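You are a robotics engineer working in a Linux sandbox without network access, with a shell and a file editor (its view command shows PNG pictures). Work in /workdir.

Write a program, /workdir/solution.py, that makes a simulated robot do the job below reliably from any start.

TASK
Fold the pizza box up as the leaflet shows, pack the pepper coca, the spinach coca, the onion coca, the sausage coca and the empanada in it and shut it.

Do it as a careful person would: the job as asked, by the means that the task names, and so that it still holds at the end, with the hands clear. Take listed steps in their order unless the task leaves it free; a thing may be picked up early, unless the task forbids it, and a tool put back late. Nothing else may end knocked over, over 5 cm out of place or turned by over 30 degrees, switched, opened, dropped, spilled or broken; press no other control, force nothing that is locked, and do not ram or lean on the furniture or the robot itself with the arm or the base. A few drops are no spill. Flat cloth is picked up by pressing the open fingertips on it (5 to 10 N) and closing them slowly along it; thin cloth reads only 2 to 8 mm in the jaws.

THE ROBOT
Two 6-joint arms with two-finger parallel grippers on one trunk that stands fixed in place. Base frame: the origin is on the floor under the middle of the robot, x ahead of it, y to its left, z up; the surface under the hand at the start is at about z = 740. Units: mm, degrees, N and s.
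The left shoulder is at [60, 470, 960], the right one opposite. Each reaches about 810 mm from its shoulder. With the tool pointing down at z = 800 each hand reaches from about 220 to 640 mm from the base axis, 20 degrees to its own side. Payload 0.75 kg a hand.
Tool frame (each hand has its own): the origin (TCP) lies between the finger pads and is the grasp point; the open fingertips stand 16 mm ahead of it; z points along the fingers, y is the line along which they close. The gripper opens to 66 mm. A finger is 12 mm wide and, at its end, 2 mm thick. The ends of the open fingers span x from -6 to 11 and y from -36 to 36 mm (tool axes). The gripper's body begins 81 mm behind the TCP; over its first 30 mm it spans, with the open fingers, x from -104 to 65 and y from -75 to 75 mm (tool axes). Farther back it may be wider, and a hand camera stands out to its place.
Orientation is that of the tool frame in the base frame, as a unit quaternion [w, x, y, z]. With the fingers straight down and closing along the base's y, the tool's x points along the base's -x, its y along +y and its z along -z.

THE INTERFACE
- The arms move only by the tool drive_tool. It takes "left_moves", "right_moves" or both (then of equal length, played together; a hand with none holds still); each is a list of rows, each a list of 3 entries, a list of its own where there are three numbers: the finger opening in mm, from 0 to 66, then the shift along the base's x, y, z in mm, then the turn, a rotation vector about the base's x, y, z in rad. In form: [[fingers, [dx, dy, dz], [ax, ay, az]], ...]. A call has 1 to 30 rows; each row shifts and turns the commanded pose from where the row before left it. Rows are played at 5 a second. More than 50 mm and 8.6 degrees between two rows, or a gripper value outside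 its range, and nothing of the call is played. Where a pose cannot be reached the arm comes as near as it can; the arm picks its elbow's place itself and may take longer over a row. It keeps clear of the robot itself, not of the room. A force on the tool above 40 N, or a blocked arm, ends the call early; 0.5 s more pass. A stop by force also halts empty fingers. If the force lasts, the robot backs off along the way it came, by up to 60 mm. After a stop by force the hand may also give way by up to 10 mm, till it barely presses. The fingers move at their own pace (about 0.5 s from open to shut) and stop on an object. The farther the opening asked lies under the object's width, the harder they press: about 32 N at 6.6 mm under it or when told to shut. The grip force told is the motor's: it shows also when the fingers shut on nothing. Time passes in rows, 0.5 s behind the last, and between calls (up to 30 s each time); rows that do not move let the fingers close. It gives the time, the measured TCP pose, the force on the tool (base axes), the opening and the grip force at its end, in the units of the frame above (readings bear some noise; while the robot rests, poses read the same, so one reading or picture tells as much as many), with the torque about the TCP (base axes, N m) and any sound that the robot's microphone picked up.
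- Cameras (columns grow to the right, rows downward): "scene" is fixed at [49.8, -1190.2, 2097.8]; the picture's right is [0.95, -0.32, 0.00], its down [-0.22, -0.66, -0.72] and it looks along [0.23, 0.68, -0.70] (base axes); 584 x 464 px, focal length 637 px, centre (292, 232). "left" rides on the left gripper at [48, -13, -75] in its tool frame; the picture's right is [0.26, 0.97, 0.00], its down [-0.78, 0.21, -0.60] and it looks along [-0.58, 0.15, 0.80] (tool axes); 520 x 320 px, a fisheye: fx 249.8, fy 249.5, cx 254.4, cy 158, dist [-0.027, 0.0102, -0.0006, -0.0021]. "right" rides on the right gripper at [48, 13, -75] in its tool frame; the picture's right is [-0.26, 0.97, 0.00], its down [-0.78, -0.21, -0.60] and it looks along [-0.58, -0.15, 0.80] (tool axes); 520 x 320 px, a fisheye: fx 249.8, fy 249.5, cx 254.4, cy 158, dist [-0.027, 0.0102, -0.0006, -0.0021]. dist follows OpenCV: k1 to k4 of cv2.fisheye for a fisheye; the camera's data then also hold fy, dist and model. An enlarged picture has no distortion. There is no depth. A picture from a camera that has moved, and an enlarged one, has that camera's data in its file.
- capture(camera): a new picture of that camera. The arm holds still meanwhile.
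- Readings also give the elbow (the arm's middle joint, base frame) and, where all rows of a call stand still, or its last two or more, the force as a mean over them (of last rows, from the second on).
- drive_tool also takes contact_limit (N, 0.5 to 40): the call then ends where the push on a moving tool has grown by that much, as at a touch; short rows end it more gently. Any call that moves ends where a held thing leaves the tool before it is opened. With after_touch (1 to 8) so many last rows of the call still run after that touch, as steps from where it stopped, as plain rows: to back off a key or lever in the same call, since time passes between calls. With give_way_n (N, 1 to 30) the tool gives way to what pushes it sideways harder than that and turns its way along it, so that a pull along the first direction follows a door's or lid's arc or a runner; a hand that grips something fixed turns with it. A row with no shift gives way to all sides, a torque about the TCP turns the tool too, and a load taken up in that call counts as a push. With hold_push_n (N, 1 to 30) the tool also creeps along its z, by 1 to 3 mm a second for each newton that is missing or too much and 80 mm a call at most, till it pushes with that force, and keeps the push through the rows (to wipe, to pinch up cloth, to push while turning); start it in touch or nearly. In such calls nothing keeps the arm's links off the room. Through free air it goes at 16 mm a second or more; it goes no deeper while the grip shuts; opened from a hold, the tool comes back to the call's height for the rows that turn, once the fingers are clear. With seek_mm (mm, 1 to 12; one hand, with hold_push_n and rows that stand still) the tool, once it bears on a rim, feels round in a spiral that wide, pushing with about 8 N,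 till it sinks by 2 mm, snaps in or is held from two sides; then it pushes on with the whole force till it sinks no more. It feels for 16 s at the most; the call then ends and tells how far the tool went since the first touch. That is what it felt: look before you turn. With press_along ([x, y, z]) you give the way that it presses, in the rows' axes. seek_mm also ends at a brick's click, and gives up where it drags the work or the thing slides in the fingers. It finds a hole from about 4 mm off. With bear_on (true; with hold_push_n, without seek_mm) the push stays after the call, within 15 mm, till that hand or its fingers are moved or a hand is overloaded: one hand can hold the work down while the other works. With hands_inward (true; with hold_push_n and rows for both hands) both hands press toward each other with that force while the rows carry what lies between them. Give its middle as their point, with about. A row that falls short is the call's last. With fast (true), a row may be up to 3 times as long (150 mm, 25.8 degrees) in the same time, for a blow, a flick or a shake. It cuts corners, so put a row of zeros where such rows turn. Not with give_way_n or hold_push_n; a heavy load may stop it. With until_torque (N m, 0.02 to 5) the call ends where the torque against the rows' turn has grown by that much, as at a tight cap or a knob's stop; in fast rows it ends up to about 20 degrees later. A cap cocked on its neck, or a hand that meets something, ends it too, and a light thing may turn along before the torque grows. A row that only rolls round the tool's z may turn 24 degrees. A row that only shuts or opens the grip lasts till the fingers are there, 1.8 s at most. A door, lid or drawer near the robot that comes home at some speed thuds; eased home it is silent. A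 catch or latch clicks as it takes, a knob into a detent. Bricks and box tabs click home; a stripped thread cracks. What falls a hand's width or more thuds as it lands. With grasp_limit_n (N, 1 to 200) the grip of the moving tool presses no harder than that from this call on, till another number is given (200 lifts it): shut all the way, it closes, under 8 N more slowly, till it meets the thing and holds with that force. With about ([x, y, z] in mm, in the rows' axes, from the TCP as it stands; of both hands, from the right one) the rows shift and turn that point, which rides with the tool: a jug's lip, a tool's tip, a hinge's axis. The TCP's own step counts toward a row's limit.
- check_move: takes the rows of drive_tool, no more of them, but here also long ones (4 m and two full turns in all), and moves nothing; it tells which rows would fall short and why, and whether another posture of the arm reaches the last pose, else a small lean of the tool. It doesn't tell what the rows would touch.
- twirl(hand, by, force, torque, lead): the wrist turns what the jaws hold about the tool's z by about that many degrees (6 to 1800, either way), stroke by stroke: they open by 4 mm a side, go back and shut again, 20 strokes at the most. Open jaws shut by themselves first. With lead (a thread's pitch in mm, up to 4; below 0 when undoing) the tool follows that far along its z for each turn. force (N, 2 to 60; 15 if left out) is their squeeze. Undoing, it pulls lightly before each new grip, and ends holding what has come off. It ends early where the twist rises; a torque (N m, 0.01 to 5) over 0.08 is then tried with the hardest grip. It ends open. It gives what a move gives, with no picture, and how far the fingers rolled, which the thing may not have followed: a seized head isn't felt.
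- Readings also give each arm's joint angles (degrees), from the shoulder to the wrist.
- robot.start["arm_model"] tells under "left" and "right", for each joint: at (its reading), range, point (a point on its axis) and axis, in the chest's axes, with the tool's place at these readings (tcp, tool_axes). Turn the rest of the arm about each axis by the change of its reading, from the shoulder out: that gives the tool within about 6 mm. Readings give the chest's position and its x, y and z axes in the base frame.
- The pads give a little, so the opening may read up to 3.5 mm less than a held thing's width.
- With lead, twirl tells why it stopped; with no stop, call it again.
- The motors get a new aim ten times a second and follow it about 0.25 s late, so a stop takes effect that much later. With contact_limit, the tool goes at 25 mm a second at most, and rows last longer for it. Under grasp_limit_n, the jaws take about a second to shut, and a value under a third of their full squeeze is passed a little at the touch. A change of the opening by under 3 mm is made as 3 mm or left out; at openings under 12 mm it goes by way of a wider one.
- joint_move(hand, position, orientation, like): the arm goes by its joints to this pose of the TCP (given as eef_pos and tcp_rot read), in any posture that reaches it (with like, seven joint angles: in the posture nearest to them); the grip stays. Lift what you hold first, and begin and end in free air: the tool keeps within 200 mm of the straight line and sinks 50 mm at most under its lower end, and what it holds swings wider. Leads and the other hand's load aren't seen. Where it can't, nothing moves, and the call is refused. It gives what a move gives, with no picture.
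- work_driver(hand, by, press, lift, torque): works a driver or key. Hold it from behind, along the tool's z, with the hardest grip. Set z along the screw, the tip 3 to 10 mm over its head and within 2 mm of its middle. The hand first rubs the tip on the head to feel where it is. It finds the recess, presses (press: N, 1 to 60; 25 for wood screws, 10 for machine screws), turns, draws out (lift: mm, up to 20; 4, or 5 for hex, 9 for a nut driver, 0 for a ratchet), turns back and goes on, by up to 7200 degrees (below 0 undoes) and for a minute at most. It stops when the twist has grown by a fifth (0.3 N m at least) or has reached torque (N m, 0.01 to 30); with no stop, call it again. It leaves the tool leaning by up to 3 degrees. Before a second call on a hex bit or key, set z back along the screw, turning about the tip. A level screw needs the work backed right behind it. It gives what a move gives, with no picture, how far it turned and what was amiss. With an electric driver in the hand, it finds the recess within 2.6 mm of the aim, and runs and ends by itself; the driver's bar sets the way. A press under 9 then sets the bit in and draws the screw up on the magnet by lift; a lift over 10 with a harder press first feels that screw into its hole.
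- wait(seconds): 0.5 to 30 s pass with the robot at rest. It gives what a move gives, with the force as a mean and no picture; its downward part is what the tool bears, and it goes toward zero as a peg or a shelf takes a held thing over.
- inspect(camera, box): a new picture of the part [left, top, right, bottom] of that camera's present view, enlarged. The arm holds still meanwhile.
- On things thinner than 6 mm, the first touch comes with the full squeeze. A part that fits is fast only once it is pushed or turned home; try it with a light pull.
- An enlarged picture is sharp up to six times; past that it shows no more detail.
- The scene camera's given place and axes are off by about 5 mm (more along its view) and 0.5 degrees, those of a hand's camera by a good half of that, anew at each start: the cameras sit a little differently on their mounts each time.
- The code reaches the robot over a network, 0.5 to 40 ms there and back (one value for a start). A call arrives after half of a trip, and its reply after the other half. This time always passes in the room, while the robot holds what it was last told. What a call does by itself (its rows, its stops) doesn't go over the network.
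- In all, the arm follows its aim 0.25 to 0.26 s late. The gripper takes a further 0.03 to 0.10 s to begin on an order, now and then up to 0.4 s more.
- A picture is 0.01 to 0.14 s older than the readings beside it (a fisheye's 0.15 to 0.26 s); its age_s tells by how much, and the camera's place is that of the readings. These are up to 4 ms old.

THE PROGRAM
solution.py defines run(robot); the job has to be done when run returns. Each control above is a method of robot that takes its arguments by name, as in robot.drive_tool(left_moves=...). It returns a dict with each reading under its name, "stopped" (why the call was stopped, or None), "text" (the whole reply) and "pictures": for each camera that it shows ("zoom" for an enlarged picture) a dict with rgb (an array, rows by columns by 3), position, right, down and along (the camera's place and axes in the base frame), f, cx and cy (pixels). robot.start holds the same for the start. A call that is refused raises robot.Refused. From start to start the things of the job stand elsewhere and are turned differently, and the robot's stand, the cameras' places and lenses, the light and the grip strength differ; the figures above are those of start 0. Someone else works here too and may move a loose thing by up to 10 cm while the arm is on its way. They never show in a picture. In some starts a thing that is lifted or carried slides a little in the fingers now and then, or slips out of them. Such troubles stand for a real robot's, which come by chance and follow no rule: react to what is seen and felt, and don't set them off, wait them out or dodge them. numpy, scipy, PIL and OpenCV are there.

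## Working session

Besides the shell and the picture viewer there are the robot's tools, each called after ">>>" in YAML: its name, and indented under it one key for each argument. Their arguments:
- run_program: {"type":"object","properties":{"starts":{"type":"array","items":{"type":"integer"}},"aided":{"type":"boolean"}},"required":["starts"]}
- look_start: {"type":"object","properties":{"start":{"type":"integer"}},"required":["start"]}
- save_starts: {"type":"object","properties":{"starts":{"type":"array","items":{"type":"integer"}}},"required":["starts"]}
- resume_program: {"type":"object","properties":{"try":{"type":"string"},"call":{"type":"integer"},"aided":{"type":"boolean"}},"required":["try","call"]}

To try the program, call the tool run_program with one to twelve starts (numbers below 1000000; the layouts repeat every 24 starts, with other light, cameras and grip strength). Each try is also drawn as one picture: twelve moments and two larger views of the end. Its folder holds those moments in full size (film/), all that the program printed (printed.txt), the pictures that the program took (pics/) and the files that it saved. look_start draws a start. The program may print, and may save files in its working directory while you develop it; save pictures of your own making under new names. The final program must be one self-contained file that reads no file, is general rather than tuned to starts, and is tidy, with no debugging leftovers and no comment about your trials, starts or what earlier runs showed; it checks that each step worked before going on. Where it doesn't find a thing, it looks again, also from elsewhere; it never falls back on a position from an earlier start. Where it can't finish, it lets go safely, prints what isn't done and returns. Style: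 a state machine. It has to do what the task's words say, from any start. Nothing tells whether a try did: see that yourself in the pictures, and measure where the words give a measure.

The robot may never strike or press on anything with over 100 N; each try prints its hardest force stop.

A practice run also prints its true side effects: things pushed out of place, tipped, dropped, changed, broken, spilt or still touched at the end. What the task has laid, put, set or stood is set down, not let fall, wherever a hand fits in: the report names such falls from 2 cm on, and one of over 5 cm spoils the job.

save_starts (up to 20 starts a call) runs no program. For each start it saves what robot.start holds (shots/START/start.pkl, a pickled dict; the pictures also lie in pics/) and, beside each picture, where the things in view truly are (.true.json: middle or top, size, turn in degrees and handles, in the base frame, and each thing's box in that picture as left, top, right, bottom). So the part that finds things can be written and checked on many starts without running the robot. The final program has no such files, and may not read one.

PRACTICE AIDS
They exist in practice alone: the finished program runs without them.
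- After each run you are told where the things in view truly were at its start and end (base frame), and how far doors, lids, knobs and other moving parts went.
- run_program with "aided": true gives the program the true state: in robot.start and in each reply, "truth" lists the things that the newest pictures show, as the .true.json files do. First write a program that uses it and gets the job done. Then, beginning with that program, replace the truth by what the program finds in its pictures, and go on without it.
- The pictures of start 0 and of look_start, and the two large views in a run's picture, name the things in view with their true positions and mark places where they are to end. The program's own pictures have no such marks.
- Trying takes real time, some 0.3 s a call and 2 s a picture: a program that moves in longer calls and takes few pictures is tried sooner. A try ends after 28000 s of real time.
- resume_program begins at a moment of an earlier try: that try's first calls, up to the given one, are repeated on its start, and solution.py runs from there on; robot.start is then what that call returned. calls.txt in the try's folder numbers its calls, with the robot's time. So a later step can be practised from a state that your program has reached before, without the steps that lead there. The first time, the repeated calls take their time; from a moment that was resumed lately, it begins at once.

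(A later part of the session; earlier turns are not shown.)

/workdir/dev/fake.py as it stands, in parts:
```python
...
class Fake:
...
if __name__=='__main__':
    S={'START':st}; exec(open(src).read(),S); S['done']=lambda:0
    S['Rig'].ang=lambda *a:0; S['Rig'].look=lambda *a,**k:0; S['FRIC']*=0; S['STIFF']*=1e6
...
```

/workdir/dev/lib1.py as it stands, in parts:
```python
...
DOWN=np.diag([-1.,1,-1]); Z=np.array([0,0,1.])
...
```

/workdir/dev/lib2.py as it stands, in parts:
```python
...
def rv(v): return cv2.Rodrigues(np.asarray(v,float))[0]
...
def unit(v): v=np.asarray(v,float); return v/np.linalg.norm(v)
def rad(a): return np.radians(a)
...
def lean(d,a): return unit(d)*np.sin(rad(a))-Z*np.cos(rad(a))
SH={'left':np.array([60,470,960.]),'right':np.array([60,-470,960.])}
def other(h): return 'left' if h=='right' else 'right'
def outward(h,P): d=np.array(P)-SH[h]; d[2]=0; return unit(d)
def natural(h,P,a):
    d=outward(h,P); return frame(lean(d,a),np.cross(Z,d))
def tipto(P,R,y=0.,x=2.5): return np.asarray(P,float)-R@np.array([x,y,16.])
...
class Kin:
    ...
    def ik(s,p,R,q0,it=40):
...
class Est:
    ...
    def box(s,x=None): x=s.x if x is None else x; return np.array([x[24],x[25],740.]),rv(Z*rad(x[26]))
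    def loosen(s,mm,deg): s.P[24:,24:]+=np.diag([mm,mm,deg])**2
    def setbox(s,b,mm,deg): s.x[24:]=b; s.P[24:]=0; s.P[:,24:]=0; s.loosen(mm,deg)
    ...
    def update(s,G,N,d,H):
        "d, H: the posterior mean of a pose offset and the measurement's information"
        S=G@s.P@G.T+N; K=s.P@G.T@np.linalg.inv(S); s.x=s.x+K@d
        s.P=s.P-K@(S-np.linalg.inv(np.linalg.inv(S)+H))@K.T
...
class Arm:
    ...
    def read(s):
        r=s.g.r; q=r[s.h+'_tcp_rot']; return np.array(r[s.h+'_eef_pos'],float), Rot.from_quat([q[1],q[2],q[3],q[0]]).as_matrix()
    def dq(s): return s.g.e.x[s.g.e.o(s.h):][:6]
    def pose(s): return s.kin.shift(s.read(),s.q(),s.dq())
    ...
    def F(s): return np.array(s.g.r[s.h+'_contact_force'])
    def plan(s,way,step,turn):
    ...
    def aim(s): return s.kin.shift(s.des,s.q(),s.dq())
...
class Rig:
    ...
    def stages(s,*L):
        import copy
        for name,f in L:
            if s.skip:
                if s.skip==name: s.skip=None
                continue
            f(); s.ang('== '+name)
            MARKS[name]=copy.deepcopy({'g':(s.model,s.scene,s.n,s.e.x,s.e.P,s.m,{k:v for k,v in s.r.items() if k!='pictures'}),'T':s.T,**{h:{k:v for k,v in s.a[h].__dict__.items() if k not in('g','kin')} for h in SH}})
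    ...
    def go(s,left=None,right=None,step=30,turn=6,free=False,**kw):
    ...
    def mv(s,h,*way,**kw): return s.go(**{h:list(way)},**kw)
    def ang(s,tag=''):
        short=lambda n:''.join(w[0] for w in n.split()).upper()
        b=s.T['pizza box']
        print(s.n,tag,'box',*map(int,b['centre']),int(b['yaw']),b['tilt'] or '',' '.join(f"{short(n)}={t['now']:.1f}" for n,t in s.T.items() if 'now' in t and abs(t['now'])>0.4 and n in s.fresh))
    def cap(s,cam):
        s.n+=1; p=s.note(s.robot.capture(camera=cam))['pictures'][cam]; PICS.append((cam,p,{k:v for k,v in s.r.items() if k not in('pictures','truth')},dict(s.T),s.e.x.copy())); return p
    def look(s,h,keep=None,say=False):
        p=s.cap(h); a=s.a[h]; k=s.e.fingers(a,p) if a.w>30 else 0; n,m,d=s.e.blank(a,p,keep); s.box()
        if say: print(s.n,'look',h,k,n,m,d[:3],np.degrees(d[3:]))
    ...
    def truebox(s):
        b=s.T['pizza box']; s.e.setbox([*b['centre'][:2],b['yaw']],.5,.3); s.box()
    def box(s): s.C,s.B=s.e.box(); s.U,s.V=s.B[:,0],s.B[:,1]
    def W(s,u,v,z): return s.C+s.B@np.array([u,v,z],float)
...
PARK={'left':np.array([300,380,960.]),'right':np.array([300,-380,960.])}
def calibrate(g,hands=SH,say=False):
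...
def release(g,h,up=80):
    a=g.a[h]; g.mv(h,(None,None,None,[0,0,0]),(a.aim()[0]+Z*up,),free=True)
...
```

View /workdir/runs/025_start21/film.png

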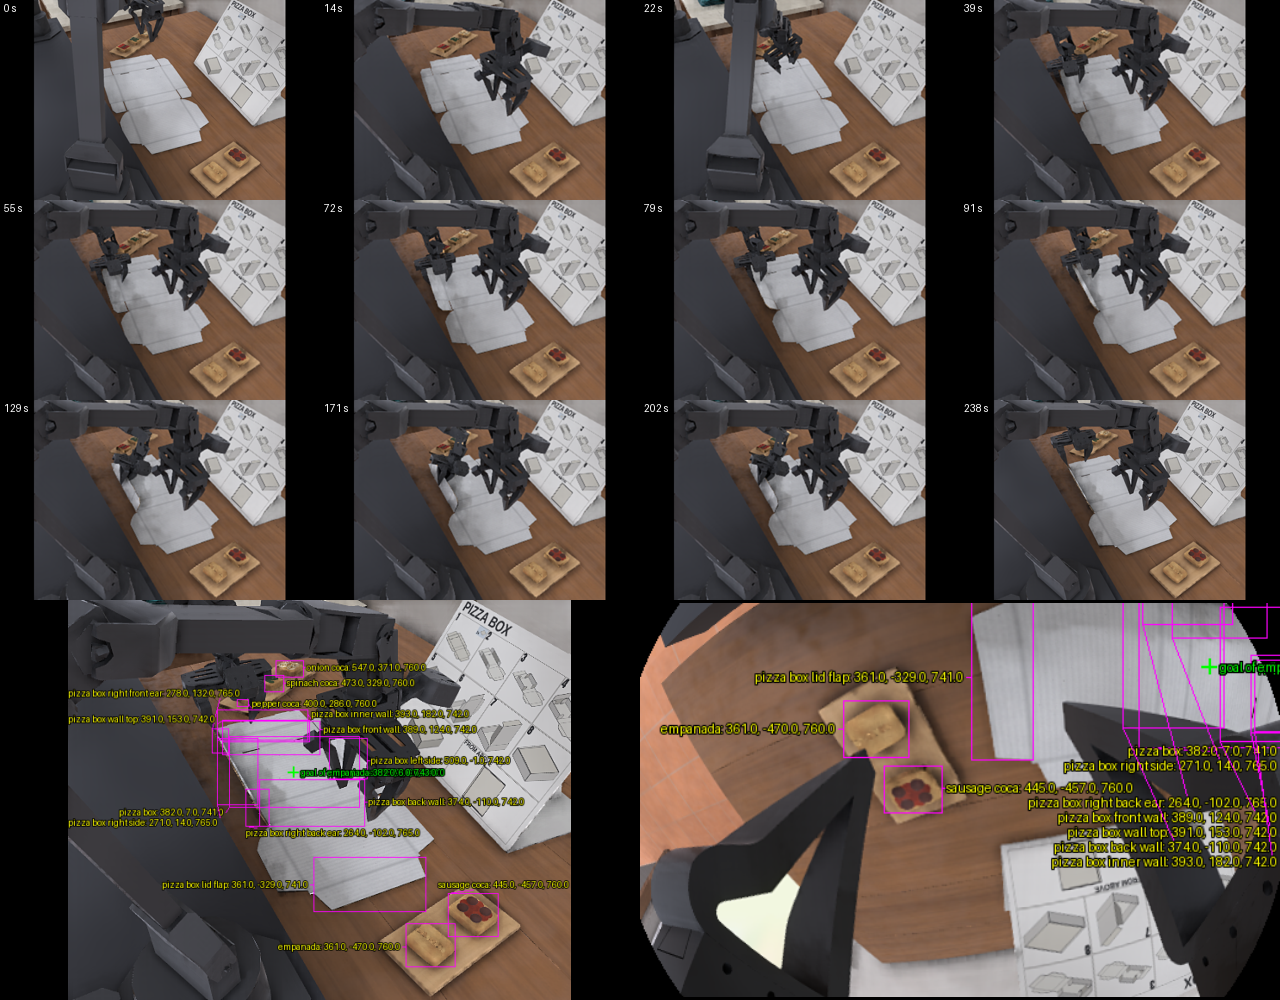

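```bash
cd /workdir
cat dev/geom.py; python3 - <<'E'
import pickle
L,P=pickle.load(open('runs/025_start21/log.pkl','rb'))
for r,_ in L[11:19]: print(r['time'],r['left_width'],r['left_grip_force'],r['left_moment'])
E
cat dev/e11.py | head -30
```

```text
from scipy.spatial import cKDTree
def _box(x,y,z,s=12):
    ax=[np.linspace(a,b,max(2,int((b-a)/s)+2)) for a,b in (x,y,z)]
    G=np.stack(np.meshgrid(*ax),-1).reshape(-1,3)
    m=np.zeros(len(G),bool)
    for i,(a,b) in enumerate((x,y,z)): m|=(G[:,i]==a)|(G[:,i]==b)
    return G[m]
def fingers(w):
    P=[]
    for sg in (1,-1):
        for d in np.linspace(0,97,14):
            t=min(d,60); xa,xb=-4-t*.36,8+t*.36; yi=w/2+max(0,d-25)*.1; yo=w/2+2+t*.37
            for x in np.linspace(xa,xb,3 if d<30 else 5): P+=[[x,sg*yi,16-d],[x,sg*yo,16-d]]
    return np.array(P)
BODY={h:np.r_[_box((-22,22),(-75,75),(-111,-81)),_box((-33,33),(-30,30),(-111,-81)),_box((36,62),(s*13-12,s*13+12),(-88,-63)),_box((-104,-40),(-21,21),(-150,-95)),_box((-35,28),(-22,22),(-215,-111))] for h,s in (('left',-1),('right',1))}
def armcloud(h,kin,q,w):
    p,R,J=kin.fk(q); P=np.r_[fingers(w),BODY[h]]@R.T+p
    Rr=np.eye(3); t=np.zeros(3)
    for i in range(2):
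        Ri=rv(kin.ax[i]*rad(q[i]-kin.at[i])); t=t+Rr@(kin.pt[i]-Ri@kin.pt[i]); Rr=Rr@Ri
    el=Rr@kin.pt[2]+t; wr=p-R[:,2]*200; d=unit(wr-el); a=unit(np.cross(d,Z)); b=np.cross(a,d)
    ring=np.array([a*np.cos(t)+b*np.sin(t) for t in np.arange(8)*np.pi/4])*32
    return np.r_[P,(np.linspace(el,wr+d*15,14)[:,None]+ring).reshape(-1,3)]
def platform_gap(P):
    return np.sqrt(np.maximum(P[:,0]-170,0)**2+np.maximum(np.maximum(P[:,2]-833,770-P[:,2]),0)**2).min()
def gap(A,B): return cKDTree(A).query(B)[0].min()
31.6 66.0 0.1 [-0.08, -0.06, 0.04]
33.1 65.8 0.1 [-0.13, -0.52, 0.06]
39.1 60.5 8.4 [-0.16, -0.59, 0.03]
42.0 38.4 0.0 [-0.21, -0.28, -0.03]
44.4 39.3 0.0 [0.15, -0.01, 0.07]
46.1 65.5 0.1 [-0.06, 0.01, 0.02]
47.1 65.5 0.1 [0.1, 0.06, 0.05]
47.8 65.5 0.0 [-0.15, -0.06, 0.02]
def bite(g,h,hinge,out,d,phi,name,grip=10,N=12,lean0=0,first=False,w1=0):
    "hinge: box-frame point on the crease; out: box-frame direction of the flat flap"
    a=g.a[h]; o=g.B@out; ax=np.cross(o,Z); H=g.W(*hinge,0)
    z=lean(ax*np.sign(ax@outward(h,H)),lean0); R0=frame(z,o)
    if R0[:,0]@-outward(h,H)<0: R0=frame(z,-o)
    so=np.sign(R0[:,1]@o); R=rv(ax*rad(-2.3 if first else -1))@R0
    if first: 
        g.mv(h,(tipto(H-o*d+Z*44,R,-so*33),R,66),free=True); g.e.loosen(4,2); g.look(h); H=g.W(*hinge,0)
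    I=H-o*d+Z*4; T=tipto(I,R,-so*33)
    settle(g,h,T+Z*6,R,66)
    g.mv(h,(T-Z,),(None,None,None,-Z*N),step=3)
    g.mv(h,(None,None,w1),(None,),(None,),grasp_limit_n=grip); g.st2(h,'shut')
    for t in phi:
        w=g.r[h+'_width']; p,R=a.pose(); R1=rv(ax*rad(t))@R0; I=p+R@[2.5,-so*w/2,16]; I[2]=743
        g.mv(h,(tipto(I,R1,-so*w/2),R1),turn=3); g.st2(h,'turn')
    g.mv(h,(None,None,None,[0,0,0]),(a.aim()[0]+Z*6,None,66),(None,),(None,),free=True); g.st2(h,'open')
    g.truebox()
    return g.T[name]['now']
def main(g,robot):
    h='left'
    def side():
        th=bite(g,h,(101.5,0),X,8,(15,30,40),'right side',first=True,w1=40)
        for k in range(3):
            d=min(20,60-51.2*np.cos(rad(th))); th0=th
            th=bite(g,h,(101.5,0),X,d if th<55 else 5,(20,40) if th<55 else (10,20,28),'right side',grip=12 if th<55 else 25)
            if th0>=55: break
        release(g,h,100); g.cap(h); g.zoom(g.C,400); robot.wait(seconds=10); g.n+=1; g.cap(h)
    def more():
        a=g.a[h]; g.truebox(); o=g.U; ax=np.cross(o,Z); H=g.W(101.5,0,0)
        R0=frame(-Z,o)
```

```bash
cd /workdir && cat > dev/fold.py <<'E'
def bite_path(L,d,a0,tmax,goal):
    "(tilt, opening, squeeze, flap angle) with one fingertip anchored d inside the crease"
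    A=np.array([-d,1.5]); e=lambda a:np.array([np.cos(rad(a)),np.sin(rad(a))])
    edge=lambda a:L*e(a)+1.5*e(a-90)-A
    hc=max(edge(a0)[1],-2.4); out=[]; a=a0; t=0
    while t<tmax:
        a+=2; D=edge(a); t=np.degrees(np.arctan2(D[1],D[0])-np.arcsin(hc/np.linalg.norm(D)))
        out.append((t,D@e(t)-.09*max(hc,0),4,a))
    if a-t>40:
        while a<t+84:
            a+=3; D=edge(a); out.append((t,D@e(t)-.09*(D@e(t+90)),1.5,a))
        if d>.74*L:
            r=(A+out[-1][1]*e(t))@e(a)
            while a<goal:
                a+=2; D=r*e(a)+1.5*e(a-90)-A; t=np.degrees(np.arctan2(D[1],D[0]))
                if edge(a)@e(t)-.09*(edge(a)@e(t+90))*-1<1: break
                out.append((t,np.linalg.norm(D),1.5,a))
    return out
def thin(path,dt=4,dw=3.2):
    out=[path[0]]
    for p in path[1:-1]:
        if abs(p[0]-out[-1][0])>=dt or abs(p[1]-out[-1][1])>=dw: out.append(p)
    return out+[path[-1]]
class Fold:
    def __init__(s,g,h,hinge,out,L,name,lean0=0):
        s.g=g; s.h=h; s.a=g.a[h]; s.hinge=hinge; s.out=np.array(out,float); s.L=L; s.name=name; s.lean0=lean0; s.frame()
    def frame(s):
        g=s.g; s.o=g.B@s.out; s.ax=np.cross(s.o,Z); s.H=g.W(*s.hinge,0); d=outward(s.h,s.H)
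        z=lean(s.ax*np.sign(s.ax@d),s.lean0); s.R0=frame(z,s.o)
        if s.R0[:,0]@-d<0: s.R0=frame(z,-s.o)
        s.so=np.sign(s.R0[:,1]@s.o)
    def R(s,t): return rv(s.ax*rad(t))@s.R0
    def at(s,I,t,w,sq=0,F=None): return tipto(I,s.R(t),-s.so*w/2),s.R(t),max(w-sq,0),F
    def say(s,tag):
        g=s.g; b=g.T['pizza box']; B=rv(Z*rad(b['yaw'])); H=np.array([*b['centre'][:2],740])+B@[*s.hinge,0]; p,R=s.a.pose(); w=g.r[s.h+'_width']
        I,O=[p+R@[2.5,k*s.so*w/2,16]-H for k in (-1,1)]
        print(f"{g.n} {tag} ({I@s.o:.0f},{I[2]:.1f}) ({O@s.o:.0f},{O[2]:.1f}) w{w:.1f} g{g.r[s.h+'_grip_force']:.0f} F{s.a.F()@s.o:.0f},{s.a.F()[2]:.0f} a={g.T[s.name]['now']:.0f} box",*map(int,b['centre'][:2]),int(b['yaw']))
    def bite(s,a0,goal=160,tmax=40,N=15,first=False):
        g,h=s.g,s.h; d=min(66-s.L*np.cos(rad(a0))-1.5*np.sin(rad(a0))-(5 if a0<10 else 3.5),s.L+2); t0=-2.4 if a0<10 else -1
        s.frame(); hov=max(12,s.L*np.sin(rad(a0))+10)
        if first: g.mv(h,s.at(s.H-s.o*d+Z*70,t0,66),free=True,step=45,turn=8); g.e.loosen(4,2); g.look(h)
        g.truebox(); s.frame(); I=s.H-s.o*d+Z*3
        g.mv(h,s.at(I+Z*hov,t0,66),free=True); g.mv(h,s.at(I+Z*hov,t0,66),s.at(I+Z*6,t0,66),free=True,step=12)
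        g.mv(h,s.at(I,t0,66),(None,None,None,-Z*N),step=3)
        path=thin(bite_path(s.L,d,a0,tmax,goal)); F=-Z*N-s.o*3
        g.mv(h,s.at(I,t0,path[0][1],path[0][2],F),(None,),(None,),grasp_limit_n=12); s.say(f'shut d={d:.0f}')
        p1=[p for p in path if p[2]>2]; p2=[p for p in path if p[2]<2]
        g.mv(h,*[s.at(I,t,w,sq) for t,w,sq,a in p1],turn=8); s.say(f'turn {p1[-1][3]:.0f}')
        if p2:
            g.mv(h,*[s.at(I,t,w,sq,F-Z*max(0,a-125)/5) for t,w,sq,a in p2],(None,),(None,),turn=8,grasp_limit_n=20); s.say(f'over {p2[-1][3]:.0f}')
        t,w=path[-1][:2]; n=max(int((66-w)/6),3)
        g.mv(h,*[s.at(I,t+(10-t)*(k/n)**2,w+(66-w)*min(1,k/(n-1)),0,-Z*8) for k in range(1,n+1)],(None,None,None,[0,0,0]),s.at(I+Z*15,5,66),turn=8)
        g.mv(h,s.at(I+Z*(s.L*np.sin(rad(min(90,.63*path[-1][3])))+10),0,66),free=True); s.say('off')
        return g.T[s.name]['now']
    def run(s,goal=160,enough=84):
        a=0
        for k in range(7):
            a=s.bite(a,goal,first=k==0)
            if a>enough: break
        release(s.g,s.h,50)
E
cat > dev/e13.py <<'E'
def main(g,robot):
    def near(): Fold(g,'left',(101.5,-30),X,51.2,'right side').run()
    g.stages(('cal',lambda:calibrate(g)),('near',near))
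RESUME=('025_start21','cal')
E
cat > b.sh <<'E'
cd /workdir; cat dev/lib2.py dev/fold.py "$@" > solution.py
E
sh b.sh dev/e13.py; python3 - <<'E'
exec(open('/workdir/solution.py').read())
for L,d,a0 in ((51.2,9.8,0),(51.2,14,20),(51.2,20,35),(51.2,42,68),(42,19,0),(42,25,27),(42,44,68)):
    p=thin(bite_path(L,d,a0,40,165)); print(L,d,a0,[(round(t),round(w),round(a)) for t,w,s,a in p][::2],np.round(p[-1]))
E
```

```text
51.2 9.8 0 [(1, 61, 2), (11, 61, 14), (21, 60, 26), (32, 59, 38), (41, 57, 48)] [41. 57.  4. 48.]
51.2 14 20 [(2, 61, 22), (11, 60, 34), (20, 58, 46), (30, 56, 58), (40, 53, 70)] [41. 53.  4. 72.]
51.2 20 35 [(1, 60, 37), (9, 58, 49), (18, 54, 61), (26, 51, 73), (34, 47, 85), (41, 40, 98), (41, 31, 110), (41, 20, 122)] [ 41.  17.   2. 125.]<string>:282: RuntimeWarning: invalid value encountered in arcsin
Traceback (most recent call last):
  File "<stdin>", line 3, in <module>
ValueError: cannot convert float NaN to integer
```

```bash
cd /workdir && python3 - <<'E'
s=open('dev/fold.py').read()
old=s[s.index("    while t<tmax:"):s.index("        if d>.74*L")]
new='''    while a0<36 and t<tmax:
        a+=2; D=edge(a); t=np.degrees(np.arctan2(D[1],D[0])-np.arcsin(hc/np.linalg.norm(D)))
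        out.append((t,D@e(t)-.09*max(hc,0),4,a))
    if a0>=36 or a-t>40:
        while a<tmax+84:
            a+=2; D=edge(a); t=t if a0<36 else min(tmax,tmax*(a-a0)/max(104-a0,20)); out.append((t,min(66,D@e(t)-.09*(D@e(t+90))),1.5,a))
'''
s=s.replace(old,new)
s=s.replace('''        g.mv(h,*[s.at(I,t,w,sq) for t,w,sq,a in p1],turn=8); s.say(f'turn {p1[-1][3]:.0f}')''','''        if p1: g.mv(h,*[s.at(I,t,w,sq) for t,w,sq,a in p1],turn=8); s.say(f'turn {p1[-1][3]:.0f}')''')
open('dev/fold.py','w').write(s)
E
sh b.sh dev/e13.py; python3 - <<'E'
exec(open('/workdir/solution.py').read())
for L,d,a0 in ((51.2,25,45),(51.2,42,68),(51.2,53,82),(42,19,0),(42,25,27),(42,44,68)):
    p=thin(bite_path(L,d,a0,40,165)); print(L,d,a0,[(round(t),round(w),round(a)) for t,w,s,a in p][::2],np.round(p[-1]))
E
grep -n . runs/025_start21/calls.txt | sed -n 14,17p | cut -c1-100
```

```text
51.2 25 45 [(1, 59, 47), (9, 56, 59), (18, 52, 71), (26, 48, 83), (34, 43, 95), (40, 37, 107), (40, 30, 115), (40, 23, 123)] [ 40.  21.   2. 125.]
51.2 42 68 [(2, 59, 70), (11, 59, 78), (20, 58, 86), (29, 57, 94), (38, 54, 102), (40, 47, 112), (40, 40, 120), (41, 33, 130), (39, 25, 146), (32, 18, 160)] [ 27.  17.   2. 164.]
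51.2 53 82 [(4, 59, 84), (18, 63, 92), (33, 63, 100), (40, 59, 108), (40, 52, 116), (40, 45, 124), (41, 37, 136), (38, 30, 148), (31, 23, 160), (24, 21, 166)] [ 24.  21.   2. 166.]
42 19 0 [(1, 61, 2), (9, 60, 14), (17, 59, 26), (26, 58, 38), (35, 56, 50), (41, 54, 58)] [41. 54.  4. 58.]
42 25 27 [(1, 61, 29), (11, 58, 45), (20, 54, 61), (30, 49, 77), (39, 43, 93), (40, 36, 105), (40, 27, 117), (40, 21, 125)] [ 40.  21.   2. 125.]
42 44 68 [(2, 58, 70), (11, 58, 78), (20, 57, 86), (29, 55, 94), (38, 53, 102), (40, 45, 114), (40, 36, 126), (40, 28, 142), (33, 20, 158), (25, 17, 166)] [ 25.  17.   2. 166.]
14:14 22.3 s capture
15:15 25.7 s drive_tool
16:16 29.7 s drive_tool
17:17 29.7 s capture
```

>>> resume_program:
  try: "025_start21"
  call: 15
  aided: true

```text
start 21: the program ran to its end; ended at 84 s after 36 calls; force stops 0; side effects: coca box is still touched; coca box right side is still touched; picture: runs/026_start21/film.png
truly, at the start (base frame, mm): pizza box middle [376.0, 18.0, 741.0], turned 171.0 degrees; pepper coca middle [400.0, 286.0, 760.0], turned -65.0 degrees; pizza box inside top [376.0, 17.0, 743.0], turned 171.0 degrees; spinach coca middle [473.0, 328.0, 760.0], turned -66.0 degrees; onion coca middle [547.0, 371.0, 760.0], turned -56.0 degrees; sausage coca middle [445.0, -457.0, 760.0], turned 99.0 degrees; empanada middle [361.0, -470.0, 760.0], turned 102.0 degrees; pizza box back wall middle [359.0, -98.0, 741.0], turned to -0.0 degrees (shut 90.0, open 0.0); pizza box lid middle [342.0, -208.0, 741.0], turned to 0.0 degrees (shut 90.0, open 0.0); pizza box right back ear middle [233.0, -78.0, 741.0], turned to 0.0 degrees (shut 90.0, open 0.0); pizza box right lid wing middle [226.0, -194.0, 741.0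], turned to 0.0 degrees (shut 90.0, open 0.0); pizza box right front ear middle [268.0, 153.0, 741.0], turned to -0.0 degrees (shut 90.0, open 0.0); pizza box left back ear middle [485.0, -116.0, 741.0], turned to 0.0 degrees (shut 90.0, open 0.0); pizza box left lid wing middle [458.0, -229.0, 741.0], turned to 0.0 degrees (shut 90.0, open 0.0); pizza box front wall middle [394.0, 134.0, 741.0], turned to -0.0 degrees (shut 90.0, open 0.0); pizza box wall top middle [398.0, 163.0, 741.0], turned to -0.0 degrees (shut 90.0, open 0.0)
truly, at the end (base frame, mm): pizza box middle [388.0, 11.0, 741.0], turned 168.0 degrees; pepper coca middle [400.0, 286.0, 760.0], turned -65.0 degrees; pizza box inside top [388.0, 9.0, 743.0], turned 168.0 degrees; spinach coca middle [473.0, 328.0, 760.0], turned -66.0 degrees; onion coca middle [547.0, 371.0, 760.0], turned -56.0 degrees; sausage coca middle [445.0, -457.0, 760.0], turned 99.0 degrees; empanada middle [361.0, -470.0, 760.0], turned 102.0 degrees; pizza box right side middle [300.0, 29.0, 764.0], turned to 116.5 degrees (shut 90.0, open 0.0); pizza box right front ear middle [324.0, 144.0, 764.0], turned to 0.0 degrees (shut 90.0, open 0.0); pizza box front wall middle [412.0, 126.0, 742.0], turned to 0.1 degrees (shut 90.0, open 0.0); pizza box wall top middle [418.0, 154.0, 742.0], turned to -0.0 degrees (shut 90.0, open 0.0); pizza box right back ear middle [277.0, -86.0, 764.0], turned to 0.0 degrees (shut 90.0, open 0.0); pizza box back wall middle [365.0, -104.0, 741.0], turned to 0.0 degrees (shut 90.0, open 0.0); pizza box inner wall middle [424.0, 182.0, 742.0], turned to -0.0 degrees (shut 90.0, open 0.0); pizza box left side middle [513.0, -15.0, 742.0], turned to 0.2 degrees (shut 90.0, open 0.0); pizza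 box left front ear middle [537.0, 100.0, 742.0], turned to 0.2 degrees (shut 90.0, open 0.0)
truly, parts that move: pizza box back wall turns from 90 (shut) to 0 (open) degrees: -0 at the start, -0 to 0.1 on the way, 0 at the end; pizza box lid turns from 90 (shut) to 0 (open) degrees: 0 at the start, 0 to 0 on the way, 0 at the end; pizza box right back ear turns from 90 (shut) to 0 (open) degrees: 0 at the start, 0 to 0 on the way, 0 at the end; pizza box right lid wing turns from 90 (shut) to 0 (open) degrees: 0 at the start, 0 to 0 on the way, 0 at the end; pizza box right front ear turns from 90 (shut) to 0 (open) degrees: -0 at the start, -0 to -0 on the way, 0 at the end; pizza box left back ear turns from 90 (shut) to 0 (open) degrees: 0 at the start, 0 to 0 on the way, 0 at the end; pizza box left lid wing turns from 90 (shut) to 0 (open) degrees: 0 at the start, 0 to 0 on the way, 0 at the end; pizza box front wall turns from 90 (shut) to 0 (open) degrees: -0 at the start, -0 to 0.2 on the way, 0.1 at the end
 off (-6,35.7) (60,36.2) w66.0 g0 F-5,-2 a=2 box 379 15 170
28 shut d=10 (-9,3.6) (51,0.7) w60.5 g9 F8,19 a=2 box 379 15 170
29 turn 50 (-10,4.4) (35,37.5) w55.9 g5 F14,27 a=49 box 382 13 169
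31 off (-7,37.8) (59,38.2) w66.0 g0 F-4,-3 a=19 box 382 13 169
35 shut d=14 (-13,3.5) (47,2.1) w60.0 g7 F9,19 a=19 box 382 12 169
36 turn 71 (-14,4.7) (26,35.4) w50.8 g9 F15,28 a=71 box 383 11 169
38 off (-11,45.3) (55,45.8) w66.0 g0 F-4,-2 a=33 box 384 11 169
42 shut d=19 (-19,3.5) (38,2.1) w56.4 g0 F8,19 a=38 box 383 11 169
43 turn 89 (-19,4.5) (13,26.7) w38.6 g0 F15,26 a=95 box 384 11 169
44 over 125 (-19,4.8) (-8,13.1) w14.0 g0 F12,27 a=130 box 384 11 169
46 off (-16,60.5) (50,61.0) w66.0 g0 F-4,-4 a=66 box 388 10 169
50 shut d=40 (-41,3.5) (15,1.6) w55.9 g0 F7,17 a=67 box 387 10 169
!! 51 left None ['row 13 (row 13: joint 2 at its end (1 is at the shoulder); short by 3.0 mm and 0.0 degrees)']
```

```bash
cd /workdir && grep -v '^ *$' runs/026_start21/printed.txt | head -5; python3 - <<'E'
import pickle,numpy as np
np.set_printoptions(precision=1,suppress=True)
L,P=pickle.load(open('runs/026_start21/log.pkl','rb'))
for r,_ in L[:7]+L[-3:]: print(r['time'],r['left_width'],r['left_grip_force'],r['left_moment'],r['left_joint angles'],r['left_eef_pos'])
s=pickle.load(open('shots/21/start.pkl','rb')); print(s['arm_model']['left']['range'])
E
```

```text
21 shut d=10 (-9,3.7) (51,0.8) w60.0 g7 F6,23 a=0 box 376 18 172
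22 turn 48 (-9,4.6) (32,34.0) w50.1 g0 F10,23 a=2 box 379 15 170
24 off (-6,35.7) (60,36.2) w66.0 g0 F-5,-2 a=2 box 379 15 170
28 shut d=10 (-9,3.6) (51,0.7) w60.5 g9 F8,19 a=2 box 379 15 170
29 turn 50 (-10,4.4) (35,37.5) w55.9 g5 F14,27 a=49 box 382 13 169
29.0 66.0 0.0 [-0.12, -0.09, -0.02] [63.2, 30.7, 0.0, 93.6, 1.2, 57.9, -34.2] [257.2, 71.1, 818.9]
30.0 66.0 0.1 [0.08, 0.12, -0.01] [63.3, 35.2, 0.0, 96.5, 0.7, 48.0, -33.1] [258.9, 69.7, 771.6]
30.9 66.0 0.2 [0.09, 0.07, 0.03] [63.5, 36.8, 0.0, 95.7, 0.3, 47.8, -33.0] [259.2, 69.2, 762.1]
32.5 65.5 0.0 [0.08, -0.21, 0.06] [63.5, 37.5, 0.0, 95.3, 0.1, 47.2, -32.7] [260.4, 67.2, 758.1]
34.1 60.0 6.7 [0.18, 0.72, 0.11] [63.8, 37.7, 0.0, 94.9, -0.6, 47.7, -33.0] [260.1, 66.8, 758.0]
37.0 50.1 0.1 [-0.3, -0.39, -0.07] [51.6, 58.8, 0.0, 57.0, 23.6, 95.5, -55.3] [283.7, 59.1, 778.1]
39.5 66.0 0.0 [0.11, 0.12, 0.03] [60.6, 37.9, 0.0, 90.8, 8.2, 56.0, -41.4] [260.3, 66.3, 775.1]
79.7 66.0 0.0 [0.1, -0.51, 0.04] [59.0, 41.7, 0.0, 86.7, 1.2, 52.3, -40.3] [302.6, 59.0, 758.7]
80.9 55.9 0.1 [-0.28, -0.54, 0.08] [58.9, 42.1, 0.0, 85.7, 0.4, 52.9, -41.1] [306.8, 58.7, 758.4]
84.0 38.4 0.1 [-0.24, -0.31, 0.0] [49.2, 68.7, 0.0, 36.8, 20.9, 105.1, -53.5] [329.4, 52.4, 773.9]
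[[-175.0, 175.0], [-104.0, 70.0], [0.0, 0.0], [2.0, 178.0], [-175.0, 175.0], [-105.0, 126.0], [-175.0, 175.0]]
```

```bash
cd /workdir && cat > dev/plan.py <<'E'
HULL=np.array([[x,y,z] for x in(-22,22) for y in(-75,75) for z in(-111,-96,-81)]+[[x,y,z] for x in(-104,-40) for y in(-21,21) for z in(-150,-122,-95)]+[[62,y,z] for y in(-25,25) for z in(-88,-63)],float)
def margin(a,poses,why=False):
    "how comfortably the arm holds these poses, in a row; below 0 it cannot"
    d=poses[0][0]-SH[a.h]; q=np.array([np.degrees(np.arctan2(d[1],d[0]))*np.sign(a.kin.ax[0][2]),35,90,0,55,0.]); M=[]
    q[0]=a.kin.at[0]+(np.degrees(np.arctan2(d[1],d[0]))-np.degrees(np.arctan2(*(a.kin.p0-SH[a.h])[1::-1])))*np.sign(a.kin.ax[0][2])
    for p,R,*_ in poses:
        q,e,_=a.kin.ik(p,R,q+a.dq()*0,50); r=q-a.dq(); P=HULL@R.T+p
        gap=np.hypot(np.maximum(P[:,0]-170,0),np.maximum(P[:,2]-833,0)).min()
        M.append([(67-r[1])/5,(r[2]-20)/8,(r[4]-14)/8,(120-r[4])/5,(165-abs(r[3]))/10,(165-abs(r[5]))/10,(gap-8)/6,(P[:,2].min()-752)/6,(1-e)*5 if e>1 else 9])
    M=np.min(M,0)
    return (M.min(),['shoulder','elbow','sing','wrist','roll3','roll5','platform','table','reach'][M.argmin()]) if why else M.min()
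def fold_poses(f):
    f.frame(); return [f.at(f.H-f.o*d+Z*3,t,w) for d,t,w in((10,0,66),(10,20,60),(10,40,57),(46,40,35),(46,20,60),(46,0,66))]
def best_fold(g,mid,out,L,name,span,hands=SH,say=False):
    out=np.array(out,float); al=np.cross(Z,out)[:2]; best=[]
    for h in hands:
        for k in (0,-.5,.5,-1,1):
            for ln in (0,8,16):
                f=Fold(g,h,np.array(mid)+al*k*span,out,L,name,ln); m,w=margin(g.a[h],fold_poses(f),True)
                best.append((min(m,1.2)-ln/40-abs(k)/5,len(best),f,m,w))
    _,_,f,m,w=max(best)
    if say: print(name,f.h,f.hinge,f.lean0,round(m,1),w)
    return f,m
FOLDS={'right side':((101.5,0),X,51.2,65),'left side':((-101.5,0),-X,51.2,65),'right lid wing':((97,245),X,42,35),'left lid wing':((-97,245),-X,42,35),'lid flap':((0,315.6),Y,42,55)}
def fold(g,name,**k):
    mid,out,L,span=FOLDS[name]; return best_fold(g,mid,out,L,name,span,**k)
E
cat > b.sh <<'E'
cd /workdir; cat dev/lib2.py dev/fold.py dev/plan.py "$@" > solution.py
E
cat > dev/t1.py <<'E'
import sys; sys.argv=['',21]; exec(open('/workdir/dev/fake.py').read().split("if __name__")[0]); 
exec(open('/workdir/dev/fold.py').read()); exec(open('/workdir/dev/plan.py').read())
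g=Rig(Fake(21))
for b in ((376,18,171),(370,0,180),(385,0,180),(385,30,180),(400,30,180),(385,0,190),(370,-30,180),(385,60,180)):
    g.e.setbox(b,1,1); g.box(); r=[]
    for n in FOLDS: f,m=fold(g,n); r.append(f'{f.h[0]}{f.hinge.round()} {f.lean0} {m:.1f}')
    print(b,' | '.join(r))
E
time python3 dev/t1.py
```

```text
(376, 18, 171) l[102. -65.] 0 1.0 | r[-102.   65.] 8 1.6 | r[ 97. 245.] 0 -0.2 | r[-97. 245.] 0 1.8 | r[  0. 316.] 0 1.9
(370, 0, 180) r[102.  32.] 0 -0.2 | r[-102.   65.] 8 1.2 | r[ 97. 245.] 0 0.1 | r[-97. 245.] 0 1.3 | r[  0. 316.] 0 2.4
(385, 0, 180) r[102.  65.] 8 1.3 | r[-102.   65.] 8 0.4 | r[ 97. 245.] 0 1.9 | r[-97. 245.] 0 1.1 | r[  0. 316.] 0 2.6
(385, 30, 180) l[102. -65.] 0 1.5 | l[-102.  -65.] 8 1.4 | r[ 97. 245.] 0 2.2 | r[-97. 245.] 0 1.4 | r[  0. 316.] 0 2.8
(400, 30, 180) l[102. -65.] 0 1.3 | l[-102.  -65.] 8 0.9 | r[ 97. 245.] 0 2.4 | r[-97. 245.] 0 1.3 | r[  0. 316.] 0 3.0
(385, 0, 190) r[102.  65.] 16 1.7 | l[-102.  -65.] 8 2.0 | r[ 97. 245.] 0 2.2 | r[-97. 210.] 0 0.5 | r[  0. 316.] 0 3.5
(370, -30, 180) r[102.   0.] 0 -0.2 | r[-102.   65.] 0 1.2 | r[ 97. 245.] 0 0.1 | r[-97. 228.] 0 1.2 | r[  0. 316.] 0 2.2
(385, 60, 180) l[102. -32.] 0 1.5 | l[-102.  -65.] 0 1.6 | r[ 97. 245.] 0 2.2 | r[-97. 245.] 0 1.7 | r[  0. 316.] 0 3.0
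real	0m33.857s
user	0m33.504s
sys	0m0.146s
```

```bash
cd /workdir && cat > dev/drag.py <<'E'
def best_press(g,h,spots,boxes,w=0):
    best=[]
    for uv in spots:
        for a in (0,12,24,36):
            P=[np.array([b[0],b[1],743.])+rv(Z*rad(b[2]))@[*uv,0] for b in boxes]; R=natural(h,np.mean(P,0),a)
            m=margin(g.a[h],[(tipto(p,R),R) for p in P]); best.append((min(m,1.5)-a/40-len(best)/100,len(best),uv,R))
    return max(best)[2:]
def drag(g,goal,N=9):
    b0=g.e.x[24:].copy(); goal=np.array(goal,float); goal[2]=b0[2]+(goal[2]-b0[2]+180)%360-180
    front='left' if g.V[1]<0 else 'right'; S={}
    for h,spots in ((front,[(0,-70),(60,-70),(-60,-70),(0,-120),(60,-120),(-60,-120)]),(other(front),[(0,230),(60,230),(-60,230),(0,290),(60,290),(-60,290)])):
        S[h]=best_press(g,h,spots,(b0,goal))
    def at(h,k,z=0):
        b=b0+(goal-b0)*k; return tipto(np.array([b[0],b[1],743.+z])+rv(Z*rad(b[2]))@[*S[h][0],0],S[h][1])
    both=lambda f,**kw:g.go(**{h:f(h) for h in SH},**kw)
    both(lambda h:[(at(h,0,90),S[h][1],0),(at(h,0,25),)],free=True,step=45,turn=8); both(lambda h:[(at(h,0,6),)],step=10,free=True)
    both(lambda h:[(at(h,0,-1),),(None,None,None,-Z*N)],step=4)
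    far=max(np.linalg.norm(at(h,1)-at(h,0)) for h in SH); n=int(far/8)+2
    push=lambda h:unit(at(h,1)-at(h,0))*N*.5*min(1,np.linalg.norm(at(h,1)-at(h,0))/10)-Z*N
    both(lambda h:[(at(h,k/n,-1),None,None,push(h)) for k in range(1,n+1)]+[(None,)]); g.ang('dragged')
    both(lambda h:[(None,None,None,-Z*N*.7),(None,None,None,[0,0,0]),(at(h,1,10),),(at(h,1,120),)],free=True,step=40); g.ang('up')
def park(g,*hands): g.go(**{h:[(np.r_[g.a[h].aim()[0][:2],max(g.a[h].aim()[0][2],880)],),(PARK[h],DOWN,66)] for h in hands},free=True,step=45,turn=8)
E
cat > b.sh <<'E'
cd /workdir; cat dev/lib2.py dev/fold.py dev/plan.py dev/drag.py "$@" > solution.py
E
cat > dev/e13.py <<'E'
def main(g,robot):
    def place(): g.truebox(); drag(g,(388,15,180)); park(g,*SH); g.cap('left'); g.truebox()
    def F(name):
        def f(): g.truebox(); k,m=fold(g,name,say=True); k.run(); park(g,k.h)
        return f
    g.stages(('cal',lambda:calibrate(g)),('place',place),('near',F('right side')),('far',F('left side')))
RESUME=('025_start21','cal')
E
sh b.sh dev/e13.py; python3 dev/fake.py 21 2>&1 | grep -v '^[0-9]* \(shut\|turn\|off\|over\)' | head
```

```text
right side left [101.5 -65. ] 0 1.0 shoulder
   WARN 20 {'left platform': 11}
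Traceback (most recent call last):
  File "/workdir/dev/fake.py", line 43, in <module>
    S['run'](Fake(st))
    ~~~~~~~~^^^^^^^^^^
  File "<string>", line 184, in run
  File "<string>", line 389, in main
  File "<string>", line 205, in stages
  File "<string>", line 387, in f
```

```bash
cd /workdir && python3 - <<'E'
s=open('dev/fold.py').read()
s=s.replace("        return g.T[s.name]['now']","        return .63*path[-1][3]-10.5 if FAKE else g.T[s.name]['now']")
s=s.replace("    def say(s,tag):\n","    def say(s,tag):\n        if FAKE or QUIET and tag!='off': return\n")
open('dev/fold.py','w').write("FAKE=False; QUIET=False\n"+s)
s=open('dev/drag.py').read()
s=s.replace("g.ang('up')","g.ang('up')\n    if FAKE: g.T['pizza box'].update(centre=[*goal[:2],741],yaw=goal[2])")
open('dev/drag.py','w').write(s)
s=open('dev/fake.py').read()
s=s.replace("S['done']=lambda:0","S['done']=lambda:0; S['FAKE']=True")
open('dev/fake.py','w').write(s)
E
sh b.sh dev/e13.py; python3 dev/fake.py 21 2>&1 | head
```

```text
right side left [101.5 -65. ] 0 1.2 shoulder
left side left [-101.5  -65. ] 8 0.9 shoulder
```

>>> resume_program:
  try: "025_start21"
  call: 15
  aided: true

```text
start 21: the program ran to its end; ended at 205 s after 114 calls; force stops 0; side effects: none; picture: runs/027_start21/film.png
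truly, at the start (base frame, mm): pizza box middle [376.0, 18.0, 741.0], turned 171.0 degrees; pepper coca middle [400.0, 286.0, 760.0], turned -65.0 degrees; pizza box inside top [376.0, 17.0, 743.0], turned 171.0 degrees; spinach coca middle [473.0, 328.0, 760.0], turned -66.0 degrees; onion coca middle [547.0, 371.0, 760.0], turned -56.0 degrees; sausage coca middle [445.0, -457.0, 760.0], turned 99.0 degrees; empanada middle [361.0, -470.0, 760.0], turned 102.0 degrees; pizza box back wall middle [359.0, -98.0, 741.0], turned to -0.0 degrees (shut 90.0, open 0.0); pizza box lid middle [342.0, -208.0, 741.0], turned to 0.0 degrees (shut 90.0, open 0.0); pizza box right back ear middle [233.0, -78.0, 741.0], turned to 0.0 degrees (shut 90.0, open 0.0); pizza box right lid wing middle [226.0, -194.0, 741.0], turned to 0.0 degrees (shut 90.0, open 0.0); pizza box right front ear middle [268.0, 153.0, 741.0], turned to -0.0 degrees (shut 90.0, open 0.0); pizza box left back ear middle [485.0, -116.0, 741.0], turned to 0.0 degrees (shut 90.0, open 0.0); pizza box left lid wing middle [458.0, -229.0, 741.0], turned to 0.0 degrees (shut 90.0, open 0.0); pizza box front wall middle [394.0, 134.0, 741.0], turned to -0.0 degrees (shut 90.0, open 0.0); pizza box wall top middle [398.0, 163.0, 741.0], turned to -0.0 degrees (shut 90.0, open 0.0)
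truly, at the end (base frame, mm): pizza box middle [377.0, 14.0, 741.0], turned 166.0 degrees; pepper coca middle [399.0, 287.0, 760.0], turned -65.0 degrees; pizza box inside top [377.0, 12.0, 743.0], turned 166.0 degrees; spinach coca middle [473.0, 329.0, 760.0], turned -67.0 degrees; onion coca middle [547.0, 371.0, 760.0], turned -57.0 degrees; sausage coca middle [445.0, -457.0, 760.0], turned 99.0 degrees; empanada middle [361.0, -470.0, 760.0], turned 102.0 degrees; pizza box lid flap middle [298.0, -313.0, 742.0], turned to 0.2 degrees (shut 90.0, open 0.0); serving board middle [403.0, -463.0, 745.0], turned 99.0 degrees; pizza box lid middle [323.0, -209.0, 742.0], turned to -0.0 degrees (shut 90.0, open 0.0); serving board middle [473.0, 329.0, 745.0], turned -60.0 degrees; pizza box left lid wing middle [436.0, -240.0, 742.0], turned to 0.2 degrees (shut 90.0, open 0.0); pizza box right front ear middle [297.0, 154.0, 766.0], turned to -6.9 degrees (shut 90.0, open 0.0); pizza box right lid wing middle [209.0, -184.0, 742.0], turned to 0.3 degrees (shut 90.0, open 0.0); pizza box inner wall middle [418.0, 184.0, 742.0], turned to 0.2 degrees (shut 90.0, open 0.0); pizza box wall top middle [412.0, 156.0, 742.0], turned to 0.3 degrees (shut 90.0, open 0.0)
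truly, parts that move: pizza box back wall turns from 90 (shut) to 0 (open) degrees: -0 at the start, -0 to 0.1 on the way, 0 at the end; pizza box lid turns from 90 (shut) to 0 (open) degrees: 0 at the start, -0.1 to 0 on the way, -0 at the end; pizza box right back ear turns from 90 (shut) to 0 (open) degrees: 0 at the start, -22.6 to 0.2 on the way, -7.1 at the end; pizza box right lid wing turns from 90 (shut) to 0 (open) degrees: 0 at the start, 0 to 0.3 on the way, 0.3 at the end; pizza box right front ear turns from 90 (shut) to 0 (open) degrees: -0 at the start, -22.4 to -0 on the way, -6.9 at the end; pizza box left back ear turns from 90 (shut) to 0 (open) degrees: 0 at the start, 0 to 0.4 on the way, 0.4 at the end; pizza box left lid wing turns from 90 (shut) to 0 (open) degrees: 0 at the start, 0 to 0.2 on the way, 0.2 at the end; pizza box front wall turns from 90 (shut) to 0 (open) degrees: -0 at the start, -0 to 0.3 on the way, 0.1 at the end
a=0 box 389 12 168
99 off (-2,40.6) (63,40.7) w65.5 g0 F-7,1 a=0 box 388 12 168
103 shut d=10 (-9,3.2) (50,0.7) w59.1 g5 F10,9 a=-0 box 387 12 168
104 turn 48 (-12,3.8) (30,35.0) w52.4 g0 F5,22 a=0 box 386 12 168
106 off (-5,37.3) (61,37.5) w66.0 g0 F-6,0 a=0 box 386 13 168
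110 shut d=10 (-9,3.1) (50,0.7) w59.1 g4 F9,13 a=0 box 384 12 168
111 turn 48 (-11,3.6) (29,33.6) w49.7 g0 F4,26 a=0 box 382 13 167
113 off (-6,36.5) (60,36.2) w65.5 g0 F-7,1 a=0 box 382 13 167
117 shut d=10 (-9,3.3) (50,0.7) w58.9 g4 F10,9 a=0 box 381 13 167
118 turn 48 (-11,3.8) (30,34.8) w52.2 g0 F5,23 a=0 box 380 14 167
120 off (-6,40.2) (60,40.3) w66.0 g0 F-5,2 a=0 box 380 14 167
124 shut d=10 (-10,3.3) (49,0.7) w59.1 g4 F10,13 a=0 box 379 14 167
125 turn 48 (-11,3.7) (31,34.9) w52.4 g0 F4,26 a=0 box 378 14 166
127 off (-5,36.7) (61,36.3) w66.0 g0 F-6,0 a=0 box 377 14 166
129 == far box 377 14 741 166  RFE=-6.9
```

```bash
cd /workdir && R=$(ls -d runs/* | tail -1); echo $R; grep -v '^ *$' $R/printed.txt | cut -c1-120
```

```text
runs/027_start21
19 dragged box 384 16 741 175  
20 up box 384 16 742 175  
22 == place box 384 16 742 175  
right side left [101.5 -65. ] 8 1.8 shoulder
28 shut d=10 (-10,4.1) (51,1.4) w61.0 g8 F8,24 a=-0 box 382 16 175
29 turn 48 (-10,4.8) (33,36.1) w53.4 g0 F9,25 a=0 box 385 13 174
31 off (-10,38.4) (56,38.4) w66.0 g0 F-4,-2 a=0 box 385 13 174
35 shut d=10 (-8,4.2) (52,1.5) w59.3 g5 F8,18 a=0 box 384 13 174
36 turn 48 (-8,4.6) (32,34.2) w50.1 g0 F7,23 a=0 box 385 11 173
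38 off (-9,35.8) (57,36.1) w66.0 g0 F-4,-3 a=0 box 385 11 173
42 shut d=10 (-8,4.1) (51,1.5) w59.3 g6 F9,20 a=0 box 384 12 173
43 turn 48 (-9,4.6) (31,34.2) w49.7 g0 F9,26 a=4 box 385 10 172
45 off (-9,35.2) (56,35.8) w65.5 g0 F-4,-4 a=4 box 385 10 172
49 shut d=10 (-8,4.0) (51,1.4) w59.1 g6 F11,22 a=4 box 384 10 173
50 turn 52 (-9,4.6) (35,37.2) w55.0 g4 F11,27 a=49 box 385 7 172
52 off (-9,38.8) (56,39.2) w65.8 g0 F-4,-3 a=20 box 385 7 172
56 shut d=14 (-13,4.1) (46,2.5) w58.9 g5 F9,20 a=20 box 385 7 172
57 turn 72 (-14,4.8) (26,35.5) w50.6 g6 F13,28 a=70 box 385 7 172
59 off (-11,48.5) (55,48.8) w65.8 g0 F-5,-3 a=32 box 386 7 172
63 shut d=18 (-19,4.0) (38,1.7) w56.6 g1 F8,17 a=38 box 386 6 171
64 turn 88 (-20,4.7) (13,27.4) w39.8 g0 F8,25 a=94 box 386 6 171
65 over 124 (-20,4.9) (-6,14.9) w16.8 g0 F13,30 a=123 box 386 7 171
67 off (-15,61.9) (51,61.9) w66.0 g0 F-5,-4 a=64 box 389 6 171
71 shut d=38 (-38,4.0) (19,2.1) w56.6 g0 F9,19 a=64 box 389 6 171
72 over 162 (-34,5.6) (-17,13.4) w18.6 g9 F6,30 a=146 box 399 6 170
74 off (-28,62.5) (38,62.5) w66.0 g0 F-5,-3 a=78 box 399 6 170
76 == near box 399 6 742 170  RFE=-7.0
left side right [-101.5   65. ] 8 1.3 shoulder
82 shut d=10 (-10,3.0) (49,0.4) w59.8 g5 F12,10 a=0 box 399 7 170
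83 turn 48 (-12,4.1) (30,35.3) w52.7 g0 F5,15 a=0 box 397 9 169
85 off (-4,42.9) (62,43.2) w66.0 g0 F-8,1 a=0 box 397 10 169
89 shut d=10 (-9,3.0) (49,0.3) w58.2 g3 F6,9 a=-0 box 393 10 169
90 turn 48 (-11,3.9) (31,35.5) w53.1 g0 F6,21 a=1 box 393 10 169
92 off (-6,38.1) (60,38.1) w66.0 g0 F-8,1 a=1 box 393 11 169
96 shut d=10 (-8,3.2) (50,0.9) w58.2 g4 F10,11 a=0 box 392 11 169
97 turn 49 (-10,3.8) (31,35.0) w52.0 g0 F5,20 a=0 box 389 12 168
99 off (-2,40.6) (63,40.7) w65.5 g0 F-7,1 a=0 box 388 12 168
103 shut d=10 (-9,3.2) (50,0.7) w59.1 g5 F10,9 a=-0 box 387 12 168
104 turn 48 (-12,3.8) (30,35.0) w52.4 g0 F5,22 a=0 box 386 12 168
106 off (-5,37.3) (61,37.5) w66.0 g0 F-6,0 a=0 box 386 13 168
110 shut d=10 (-9,3.1) (50,0.7) w59.1 g4 F9,13 a=0 box 384 12 168
111 turn 48 (-11,3.6) (29,33.6) w49.7 g0 F4,26 a=0 box 382 13 167
113 off (-6,36.5) (60,36.2) w65.5 g0 F-7,1 a=0 box 382 13 167
117 shut d=10 (-9,3.3) (50,0.7) w58.9 g4 F10,9 a=0 box 381 13 167
118 turn 48 (-11,3.8) (30,34.8) w52.2 g0 F5,23 a=0 box 380 14 167
120 off (-6,40.2) (60,40.3) w66.0 g0 F-5,2 a=0 box 380 14 167
124 shut d=10 (-10,3.3) (49,0.7) w59.1 g4 F10,13 a=0 box 379 14 167
125 turn 48 (-11,3.7) (31,34.9) w52.4 g0 F4,26 a=0 box 378 14 166
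127 off (-5,36.7) (61,36.3) w66.0 g0 F-6,0 a=0 box 377 14 166
129 == far box 377 14 741 166  RFE=-6.9
```

```bash
cd /workdir && cat > dev/e14.py <<'E'
def trial(s,grip,N,t0,d=10,ts=(3,7,12),first=False,bias=3):
    g,h=s.g,s.h; s.frame()
    if first: g.mv(h,s.at(s.H-s.o*d+Z*70,t0,66),free=True,step=45,turn=8); g.e.loosen(4,2); g.look(h)
    g.truebox(); s.frame(); I=s.H-s.o*d+Z*3; hov=12
    g.mv(h,s.at(I+Z*hov,t0,66),free=True); g.mv(h,s.at(I+Z*hov,t0,66),s.at(I+Z*6,t0,66),free=True,step=12)
    g.mv(h,s.at(I,t0,66),(None,None,None,-Z*N),step=3); F=-Z*N-s.o*bias; out=f'{h[0]} g{grip} N{N} t{t0}:'
    def rec():
        b=g.T['pizza box']; B=rv(Z*rad(b['yaw'])); H=np.array([*b['centre'][:2],740])+B@[*s.hinge,0]; p,R=s.a.pose(); w=g.r[h+'_width']
        I,O=[p+R@[2.5,k*s.so*w/2,16]-H for k in (-1,1)]; M=np.array(g.r[h+'_moment'])@s.ax
        return f" |{I[2]:.1f},{O[2]:.1f} w{w:.1f} g{g.r[h+'_grip_force']:.0f} M{M:.1f} a{g.T[s.name]['now']:.0f}"
    w=s.L+d; g.mv(h,s.at(I,t0,w,15,F),(None,),(None,),(None,),grasp_limit_n=grip); out+=rec()
    for t in ts: g.mv(h,s.at(I,t,w,15),turn=4); out+=rec()
    print(out)
    g.mv(h,s.at(I,ts[-1],66,0,-Z*8),(None,),(None,None,None,[0,0,0]),s.at(I+Z*15,5,66))
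def main(g,robot):
    def t():
        for name in ('right side','left side'):
            g.truebox(); k,m=fold(g,name,say=True,hands=['left' if name[0]=='r' else 'right'])
            for i,(grip,N,t0) in enumerate(((8,15,-2.4),(12,15,-2.4),(12,15,-1.2),(12,15,-3.6),(18,20,-2.4),(28,20,-2.4))): trial(k,grip,N,t0,first=i==0)
            park(g,k.h)
    g.stages(('place',0),('t',t))
RESUME=('027_start21','place')
E
sh b.sh dev/e14.py
```

```text
(no output)
```

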